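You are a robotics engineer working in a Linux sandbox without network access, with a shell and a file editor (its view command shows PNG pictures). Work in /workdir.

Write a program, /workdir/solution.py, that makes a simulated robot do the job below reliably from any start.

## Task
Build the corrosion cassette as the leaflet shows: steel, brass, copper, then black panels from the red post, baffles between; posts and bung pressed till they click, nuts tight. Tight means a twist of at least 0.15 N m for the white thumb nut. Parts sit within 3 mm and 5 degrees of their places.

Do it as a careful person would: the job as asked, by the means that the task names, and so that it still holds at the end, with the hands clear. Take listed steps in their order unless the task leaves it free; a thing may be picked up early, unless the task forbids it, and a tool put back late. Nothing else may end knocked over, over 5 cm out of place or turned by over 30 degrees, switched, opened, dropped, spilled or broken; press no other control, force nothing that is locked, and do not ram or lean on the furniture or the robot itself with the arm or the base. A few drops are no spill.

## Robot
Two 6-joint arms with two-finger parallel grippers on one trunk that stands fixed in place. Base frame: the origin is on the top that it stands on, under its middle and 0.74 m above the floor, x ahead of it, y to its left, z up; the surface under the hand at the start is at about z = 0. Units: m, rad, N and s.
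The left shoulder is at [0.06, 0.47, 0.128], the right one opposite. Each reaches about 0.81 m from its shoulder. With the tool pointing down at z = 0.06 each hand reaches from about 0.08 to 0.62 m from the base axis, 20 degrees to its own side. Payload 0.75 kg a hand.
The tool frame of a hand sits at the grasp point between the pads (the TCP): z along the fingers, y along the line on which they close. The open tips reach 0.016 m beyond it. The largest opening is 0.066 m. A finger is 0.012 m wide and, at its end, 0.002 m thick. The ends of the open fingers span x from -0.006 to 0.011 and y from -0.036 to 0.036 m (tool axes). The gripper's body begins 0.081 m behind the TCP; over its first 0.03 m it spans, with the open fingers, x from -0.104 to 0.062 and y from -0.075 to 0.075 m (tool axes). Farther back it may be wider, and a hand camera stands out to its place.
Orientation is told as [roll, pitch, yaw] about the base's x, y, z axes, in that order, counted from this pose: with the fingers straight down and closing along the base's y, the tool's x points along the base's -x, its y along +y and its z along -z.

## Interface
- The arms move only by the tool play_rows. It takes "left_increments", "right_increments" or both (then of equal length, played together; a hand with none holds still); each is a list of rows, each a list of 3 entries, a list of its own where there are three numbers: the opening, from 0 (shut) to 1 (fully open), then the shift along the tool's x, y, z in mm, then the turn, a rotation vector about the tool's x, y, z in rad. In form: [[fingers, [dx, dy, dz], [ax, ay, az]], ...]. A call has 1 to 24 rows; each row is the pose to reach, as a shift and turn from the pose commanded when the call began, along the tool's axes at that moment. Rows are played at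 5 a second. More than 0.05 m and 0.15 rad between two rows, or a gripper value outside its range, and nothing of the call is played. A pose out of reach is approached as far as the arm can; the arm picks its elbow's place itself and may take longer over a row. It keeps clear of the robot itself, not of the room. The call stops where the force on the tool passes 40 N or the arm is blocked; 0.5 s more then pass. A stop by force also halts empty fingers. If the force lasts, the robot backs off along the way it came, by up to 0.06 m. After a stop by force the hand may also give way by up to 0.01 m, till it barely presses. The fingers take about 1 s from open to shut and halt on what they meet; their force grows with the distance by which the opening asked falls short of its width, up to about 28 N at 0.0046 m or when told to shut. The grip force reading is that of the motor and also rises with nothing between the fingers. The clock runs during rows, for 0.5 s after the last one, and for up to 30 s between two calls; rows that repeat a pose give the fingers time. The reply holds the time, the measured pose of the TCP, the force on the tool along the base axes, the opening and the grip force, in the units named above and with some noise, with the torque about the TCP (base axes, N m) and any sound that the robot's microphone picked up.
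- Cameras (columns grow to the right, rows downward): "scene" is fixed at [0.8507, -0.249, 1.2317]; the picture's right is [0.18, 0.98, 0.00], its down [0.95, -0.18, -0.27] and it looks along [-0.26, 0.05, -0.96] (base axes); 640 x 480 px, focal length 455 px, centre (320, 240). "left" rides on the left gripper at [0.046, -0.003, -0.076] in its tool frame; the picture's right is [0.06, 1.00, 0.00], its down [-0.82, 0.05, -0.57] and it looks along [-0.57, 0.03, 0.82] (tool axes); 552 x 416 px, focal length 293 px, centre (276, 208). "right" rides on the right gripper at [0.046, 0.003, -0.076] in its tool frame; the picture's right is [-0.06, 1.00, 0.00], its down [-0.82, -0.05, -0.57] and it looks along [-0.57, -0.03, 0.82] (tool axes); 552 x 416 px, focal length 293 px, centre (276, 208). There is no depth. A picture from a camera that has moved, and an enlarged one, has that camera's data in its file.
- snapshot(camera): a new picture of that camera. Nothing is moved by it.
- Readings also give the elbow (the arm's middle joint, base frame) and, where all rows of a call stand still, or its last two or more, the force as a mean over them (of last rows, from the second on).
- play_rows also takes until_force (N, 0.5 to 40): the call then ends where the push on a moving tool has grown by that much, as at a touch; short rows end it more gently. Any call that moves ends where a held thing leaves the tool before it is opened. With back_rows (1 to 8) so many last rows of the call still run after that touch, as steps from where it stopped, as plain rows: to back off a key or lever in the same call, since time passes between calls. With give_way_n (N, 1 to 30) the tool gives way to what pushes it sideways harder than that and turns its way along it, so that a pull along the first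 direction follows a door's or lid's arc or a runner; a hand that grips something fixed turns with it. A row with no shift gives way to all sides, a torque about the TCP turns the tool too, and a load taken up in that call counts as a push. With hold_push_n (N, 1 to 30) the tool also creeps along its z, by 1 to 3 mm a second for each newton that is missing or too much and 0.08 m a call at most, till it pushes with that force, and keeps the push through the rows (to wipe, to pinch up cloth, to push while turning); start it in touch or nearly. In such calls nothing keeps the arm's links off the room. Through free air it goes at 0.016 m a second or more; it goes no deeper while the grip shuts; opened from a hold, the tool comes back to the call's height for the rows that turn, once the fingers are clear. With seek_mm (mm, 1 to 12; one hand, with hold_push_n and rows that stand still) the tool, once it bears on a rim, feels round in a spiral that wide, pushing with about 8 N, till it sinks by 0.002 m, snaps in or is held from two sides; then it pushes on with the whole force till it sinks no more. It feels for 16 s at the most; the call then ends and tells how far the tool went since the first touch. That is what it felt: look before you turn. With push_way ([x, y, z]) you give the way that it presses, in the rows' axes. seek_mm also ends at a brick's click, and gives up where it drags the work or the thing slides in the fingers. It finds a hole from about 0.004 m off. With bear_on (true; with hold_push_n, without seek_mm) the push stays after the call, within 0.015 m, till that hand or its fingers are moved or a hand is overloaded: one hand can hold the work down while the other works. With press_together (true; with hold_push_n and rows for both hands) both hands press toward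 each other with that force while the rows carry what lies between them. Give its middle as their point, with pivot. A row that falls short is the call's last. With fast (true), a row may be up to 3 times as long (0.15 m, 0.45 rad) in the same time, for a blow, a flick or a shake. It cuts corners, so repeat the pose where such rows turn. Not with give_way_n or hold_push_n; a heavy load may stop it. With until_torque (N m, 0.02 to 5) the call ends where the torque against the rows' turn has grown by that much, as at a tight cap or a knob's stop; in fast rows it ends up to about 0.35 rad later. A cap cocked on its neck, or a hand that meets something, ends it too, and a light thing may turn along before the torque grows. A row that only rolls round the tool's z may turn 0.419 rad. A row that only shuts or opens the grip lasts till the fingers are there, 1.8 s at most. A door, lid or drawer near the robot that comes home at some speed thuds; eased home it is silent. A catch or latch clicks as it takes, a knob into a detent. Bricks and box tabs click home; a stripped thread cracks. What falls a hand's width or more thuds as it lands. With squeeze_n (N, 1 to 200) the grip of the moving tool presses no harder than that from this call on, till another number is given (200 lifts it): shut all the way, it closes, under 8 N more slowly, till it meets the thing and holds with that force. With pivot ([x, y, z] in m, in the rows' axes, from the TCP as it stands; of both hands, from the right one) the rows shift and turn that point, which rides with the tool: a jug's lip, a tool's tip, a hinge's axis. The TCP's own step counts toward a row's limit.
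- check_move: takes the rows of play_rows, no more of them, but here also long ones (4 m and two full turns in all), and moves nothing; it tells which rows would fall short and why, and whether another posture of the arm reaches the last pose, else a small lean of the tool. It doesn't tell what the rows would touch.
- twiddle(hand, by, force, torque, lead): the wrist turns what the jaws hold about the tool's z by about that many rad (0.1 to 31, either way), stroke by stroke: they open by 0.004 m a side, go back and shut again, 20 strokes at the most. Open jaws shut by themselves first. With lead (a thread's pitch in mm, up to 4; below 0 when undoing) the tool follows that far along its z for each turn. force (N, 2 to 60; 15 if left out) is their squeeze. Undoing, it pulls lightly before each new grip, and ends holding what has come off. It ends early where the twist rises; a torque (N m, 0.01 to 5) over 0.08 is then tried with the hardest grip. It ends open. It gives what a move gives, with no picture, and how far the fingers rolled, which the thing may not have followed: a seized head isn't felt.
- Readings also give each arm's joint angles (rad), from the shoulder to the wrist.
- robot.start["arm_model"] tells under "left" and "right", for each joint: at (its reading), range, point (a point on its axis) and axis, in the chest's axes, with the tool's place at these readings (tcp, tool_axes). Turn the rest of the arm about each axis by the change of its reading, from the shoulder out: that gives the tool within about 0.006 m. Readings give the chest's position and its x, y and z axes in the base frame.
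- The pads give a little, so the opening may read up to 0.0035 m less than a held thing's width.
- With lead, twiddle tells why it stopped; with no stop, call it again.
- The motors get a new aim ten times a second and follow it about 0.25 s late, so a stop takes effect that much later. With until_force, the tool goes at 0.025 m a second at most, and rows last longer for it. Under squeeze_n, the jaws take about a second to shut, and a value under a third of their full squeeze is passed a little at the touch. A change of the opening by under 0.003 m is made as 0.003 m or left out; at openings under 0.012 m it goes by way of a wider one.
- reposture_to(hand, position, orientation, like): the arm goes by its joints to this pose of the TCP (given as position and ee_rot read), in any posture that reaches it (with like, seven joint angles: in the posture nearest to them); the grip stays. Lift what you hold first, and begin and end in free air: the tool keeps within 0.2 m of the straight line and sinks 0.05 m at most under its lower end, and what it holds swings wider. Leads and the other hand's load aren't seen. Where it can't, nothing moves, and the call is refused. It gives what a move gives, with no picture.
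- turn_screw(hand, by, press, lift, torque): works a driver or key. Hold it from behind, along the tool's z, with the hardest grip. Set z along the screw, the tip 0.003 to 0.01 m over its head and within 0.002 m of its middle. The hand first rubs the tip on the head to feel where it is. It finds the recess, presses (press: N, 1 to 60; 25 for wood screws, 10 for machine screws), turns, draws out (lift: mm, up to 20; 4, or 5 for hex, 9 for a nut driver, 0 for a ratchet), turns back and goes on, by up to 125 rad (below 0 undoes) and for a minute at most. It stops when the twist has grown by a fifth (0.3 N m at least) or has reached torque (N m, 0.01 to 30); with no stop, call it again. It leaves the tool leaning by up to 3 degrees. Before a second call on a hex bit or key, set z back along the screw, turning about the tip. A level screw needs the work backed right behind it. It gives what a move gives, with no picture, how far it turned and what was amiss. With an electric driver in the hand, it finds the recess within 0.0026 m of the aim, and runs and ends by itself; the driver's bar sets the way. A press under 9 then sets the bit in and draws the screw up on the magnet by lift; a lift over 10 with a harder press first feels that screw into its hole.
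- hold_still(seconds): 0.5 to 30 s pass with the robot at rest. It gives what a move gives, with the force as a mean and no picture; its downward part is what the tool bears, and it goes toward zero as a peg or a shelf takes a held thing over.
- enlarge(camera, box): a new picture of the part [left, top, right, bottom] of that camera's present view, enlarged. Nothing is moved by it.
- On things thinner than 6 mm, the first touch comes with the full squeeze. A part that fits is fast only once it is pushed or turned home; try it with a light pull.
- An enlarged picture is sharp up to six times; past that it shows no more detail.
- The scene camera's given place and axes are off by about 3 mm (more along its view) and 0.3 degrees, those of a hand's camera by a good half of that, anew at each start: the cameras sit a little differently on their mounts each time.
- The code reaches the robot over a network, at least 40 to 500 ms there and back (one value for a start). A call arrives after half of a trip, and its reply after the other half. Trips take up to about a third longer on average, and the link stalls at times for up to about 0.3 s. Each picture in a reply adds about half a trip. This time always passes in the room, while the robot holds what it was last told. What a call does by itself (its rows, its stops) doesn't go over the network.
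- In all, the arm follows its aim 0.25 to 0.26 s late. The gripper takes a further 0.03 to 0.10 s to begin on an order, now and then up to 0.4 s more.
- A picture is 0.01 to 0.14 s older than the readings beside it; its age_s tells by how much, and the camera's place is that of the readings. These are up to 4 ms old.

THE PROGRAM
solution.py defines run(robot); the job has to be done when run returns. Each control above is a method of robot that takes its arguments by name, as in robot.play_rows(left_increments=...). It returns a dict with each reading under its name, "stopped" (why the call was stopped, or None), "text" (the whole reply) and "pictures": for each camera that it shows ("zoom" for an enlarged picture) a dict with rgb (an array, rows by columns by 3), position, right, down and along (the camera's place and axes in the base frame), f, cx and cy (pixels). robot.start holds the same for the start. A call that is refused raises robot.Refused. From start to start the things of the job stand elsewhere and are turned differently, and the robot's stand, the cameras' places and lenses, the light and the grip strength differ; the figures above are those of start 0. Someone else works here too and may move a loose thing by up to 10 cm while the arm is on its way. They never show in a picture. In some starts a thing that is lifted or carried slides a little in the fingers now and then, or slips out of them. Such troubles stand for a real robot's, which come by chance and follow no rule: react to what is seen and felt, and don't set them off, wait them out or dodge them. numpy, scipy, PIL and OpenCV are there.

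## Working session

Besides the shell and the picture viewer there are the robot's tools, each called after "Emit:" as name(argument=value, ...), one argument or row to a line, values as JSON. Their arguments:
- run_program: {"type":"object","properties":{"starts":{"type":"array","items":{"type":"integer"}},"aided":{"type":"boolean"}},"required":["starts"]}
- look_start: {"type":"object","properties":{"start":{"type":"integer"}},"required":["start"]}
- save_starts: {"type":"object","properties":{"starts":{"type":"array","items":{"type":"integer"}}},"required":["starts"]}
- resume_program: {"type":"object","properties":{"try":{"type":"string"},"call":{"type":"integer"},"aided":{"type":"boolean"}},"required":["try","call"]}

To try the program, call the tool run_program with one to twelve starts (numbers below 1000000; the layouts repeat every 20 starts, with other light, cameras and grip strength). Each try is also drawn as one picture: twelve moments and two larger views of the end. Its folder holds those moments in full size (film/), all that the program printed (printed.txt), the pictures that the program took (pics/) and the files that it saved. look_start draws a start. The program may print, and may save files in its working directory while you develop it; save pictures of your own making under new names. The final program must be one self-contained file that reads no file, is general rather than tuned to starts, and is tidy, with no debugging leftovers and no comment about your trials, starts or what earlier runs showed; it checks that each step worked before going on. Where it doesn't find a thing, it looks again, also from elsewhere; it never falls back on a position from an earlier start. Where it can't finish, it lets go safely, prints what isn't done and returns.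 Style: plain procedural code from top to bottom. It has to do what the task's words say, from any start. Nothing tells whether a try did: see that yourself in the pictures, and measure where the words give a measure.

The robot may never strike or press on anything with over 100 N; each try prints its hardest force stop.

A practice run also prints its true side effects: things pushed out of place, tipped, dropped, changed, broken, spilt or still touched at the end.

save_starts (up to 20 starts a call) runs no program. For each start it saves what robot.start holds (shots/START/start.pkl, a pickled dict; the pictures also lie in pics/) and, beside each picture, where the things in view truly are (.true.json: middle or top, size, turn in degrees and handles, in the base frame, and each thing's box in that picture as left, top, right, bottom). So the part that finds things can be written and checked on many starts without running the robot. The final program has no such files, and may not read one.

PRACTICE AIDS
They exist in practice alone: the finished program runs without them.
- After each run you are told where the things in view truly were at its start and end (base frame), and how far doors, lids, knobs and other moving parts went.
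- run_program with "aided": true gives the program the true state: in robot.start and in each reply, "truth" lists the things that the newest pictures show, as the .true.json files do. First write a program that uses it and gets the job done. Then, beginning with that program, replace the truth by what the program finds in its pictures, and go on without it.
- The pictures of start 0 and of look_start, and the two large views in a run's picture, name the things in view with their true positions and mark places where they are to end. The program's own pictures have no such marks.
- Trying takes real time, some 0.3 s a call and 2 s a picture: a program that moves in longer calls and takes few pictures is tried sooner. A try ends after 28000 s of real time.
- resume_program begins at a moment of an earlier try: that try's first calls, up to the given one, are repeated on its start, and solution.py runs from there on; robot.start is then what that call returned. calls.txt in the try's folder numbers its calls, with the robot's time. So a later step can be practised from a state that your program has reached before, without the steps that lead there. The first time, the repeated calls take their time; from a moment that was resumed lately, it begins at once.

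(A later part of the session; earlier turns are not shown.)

View /workdir/pics/a.png

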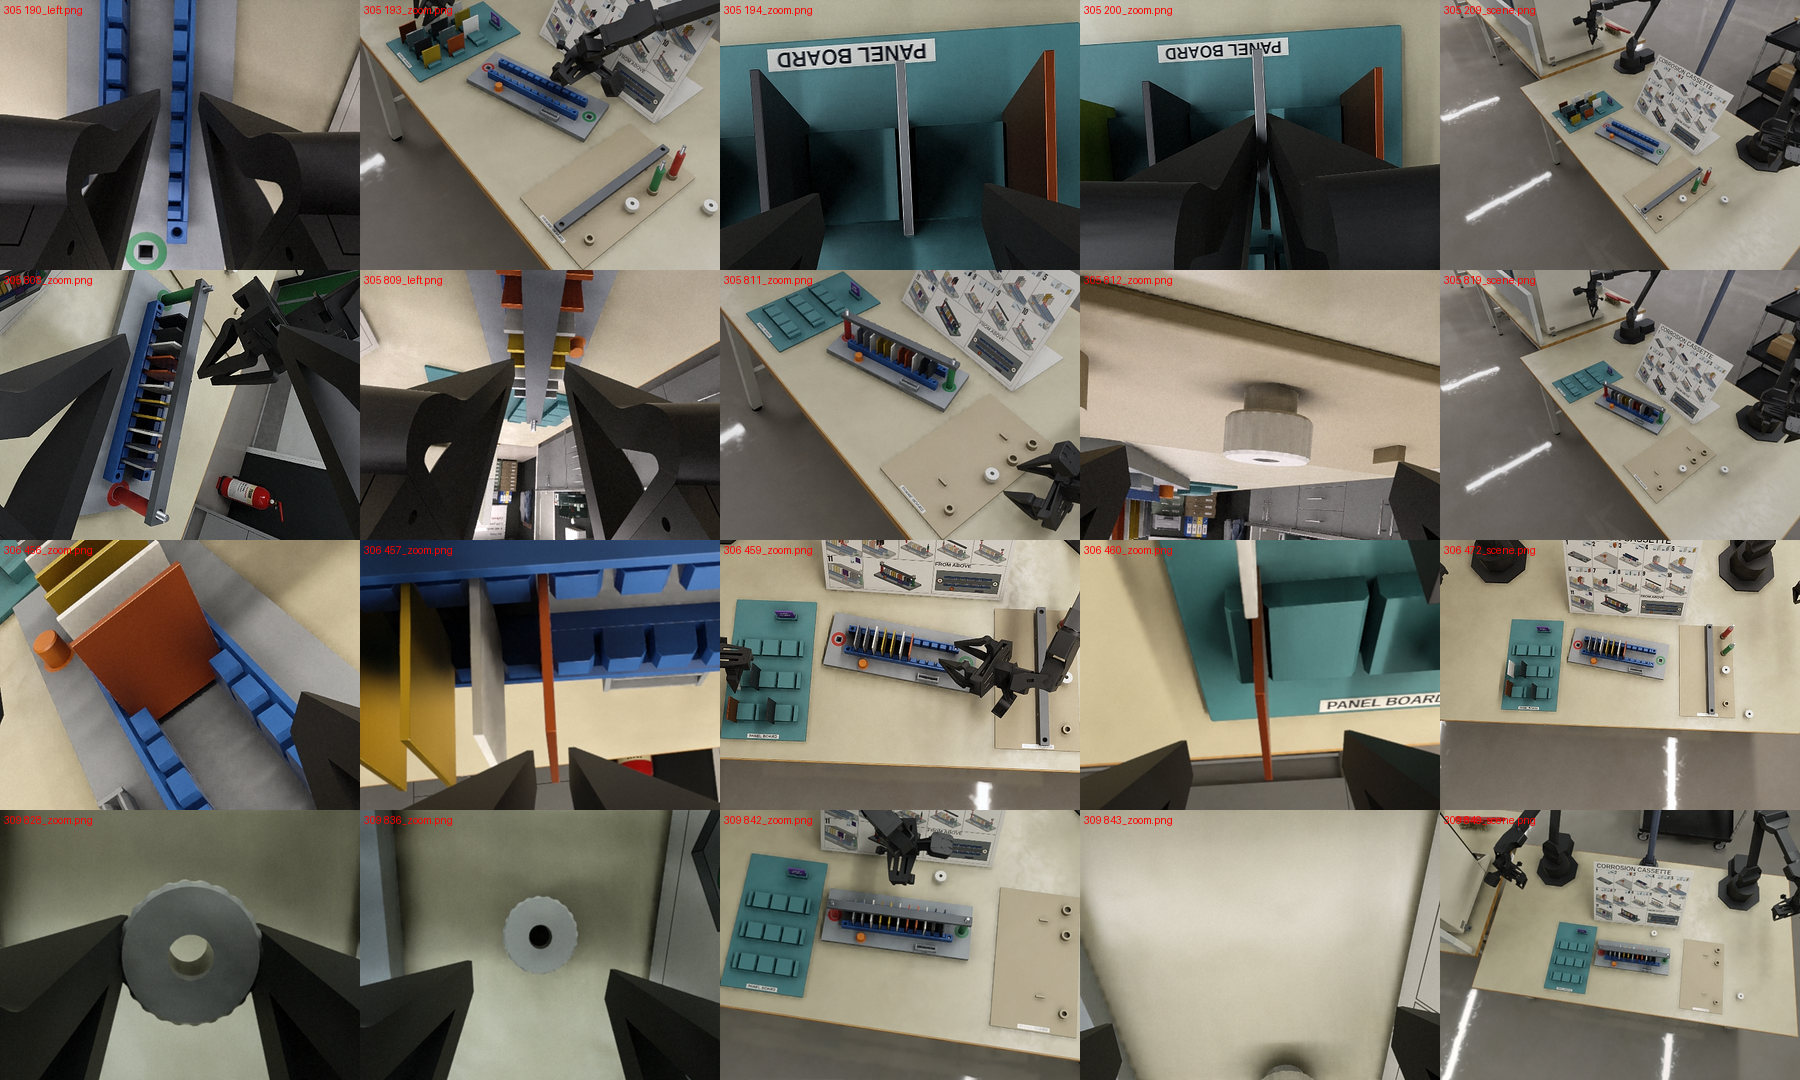

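View /workdir/pics/b.png

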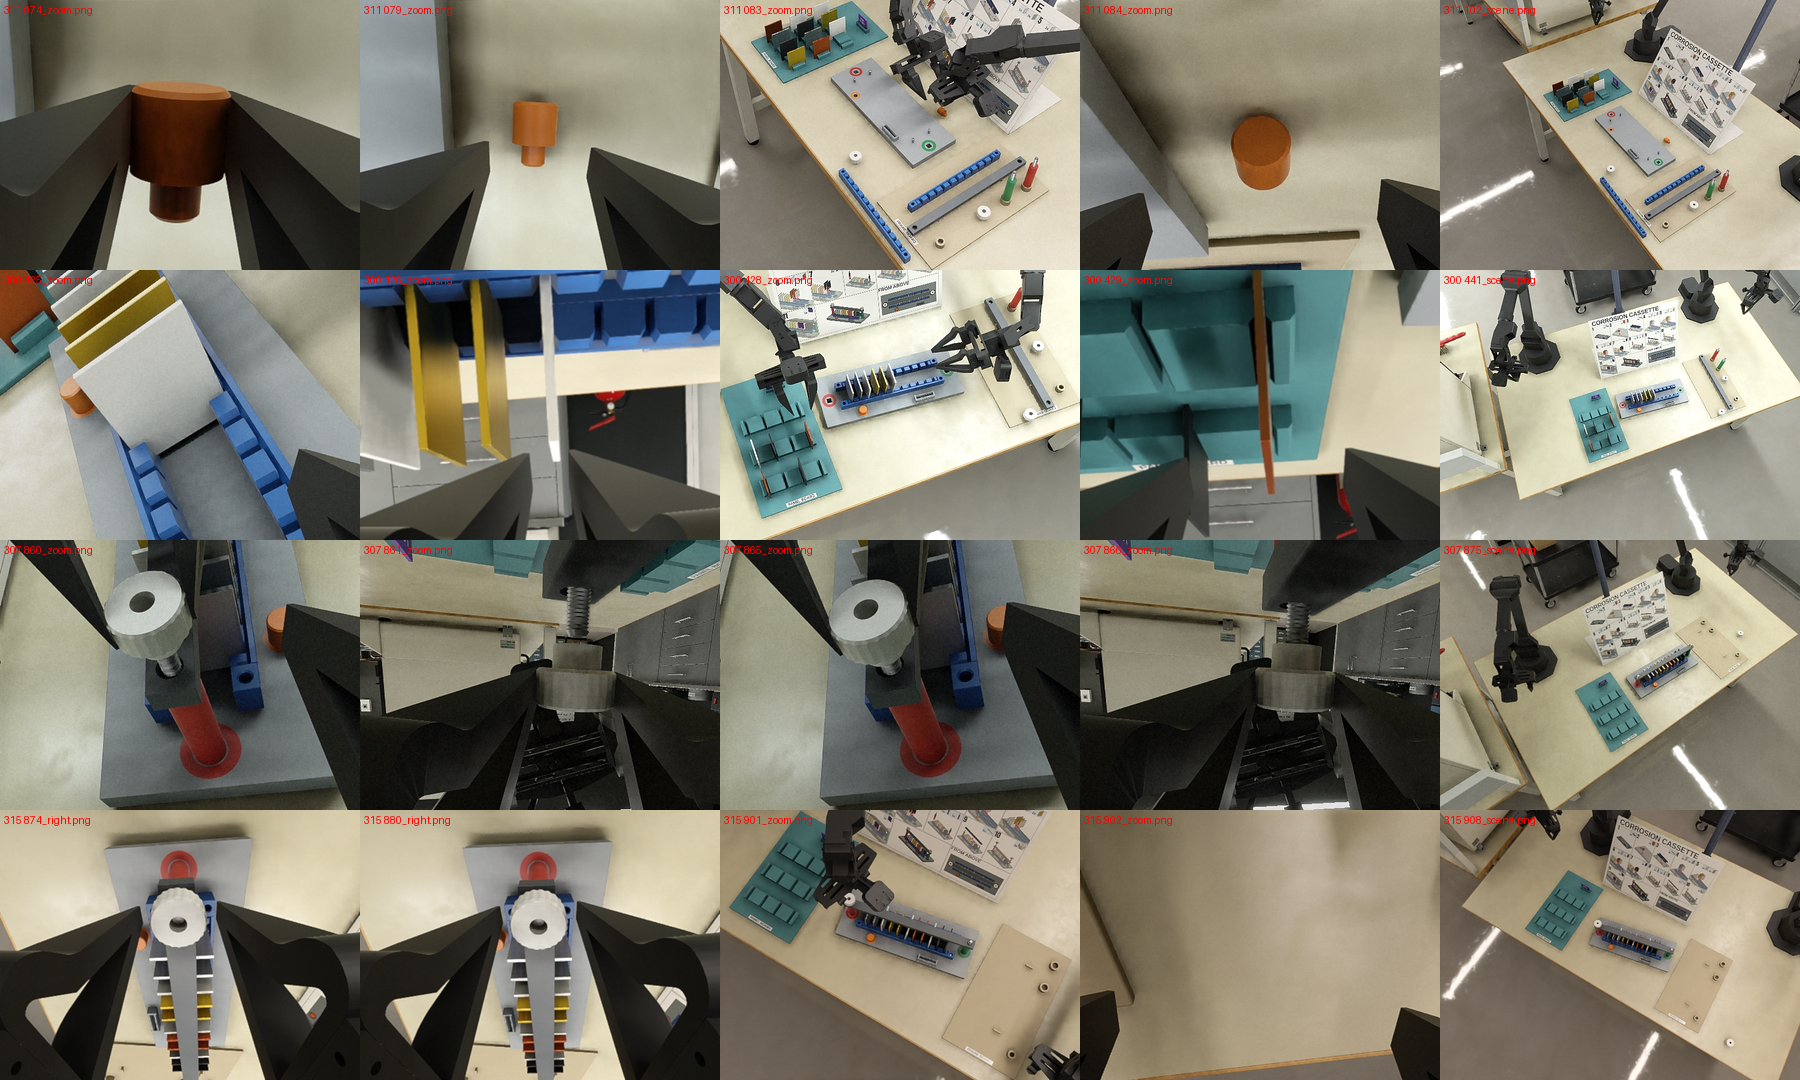

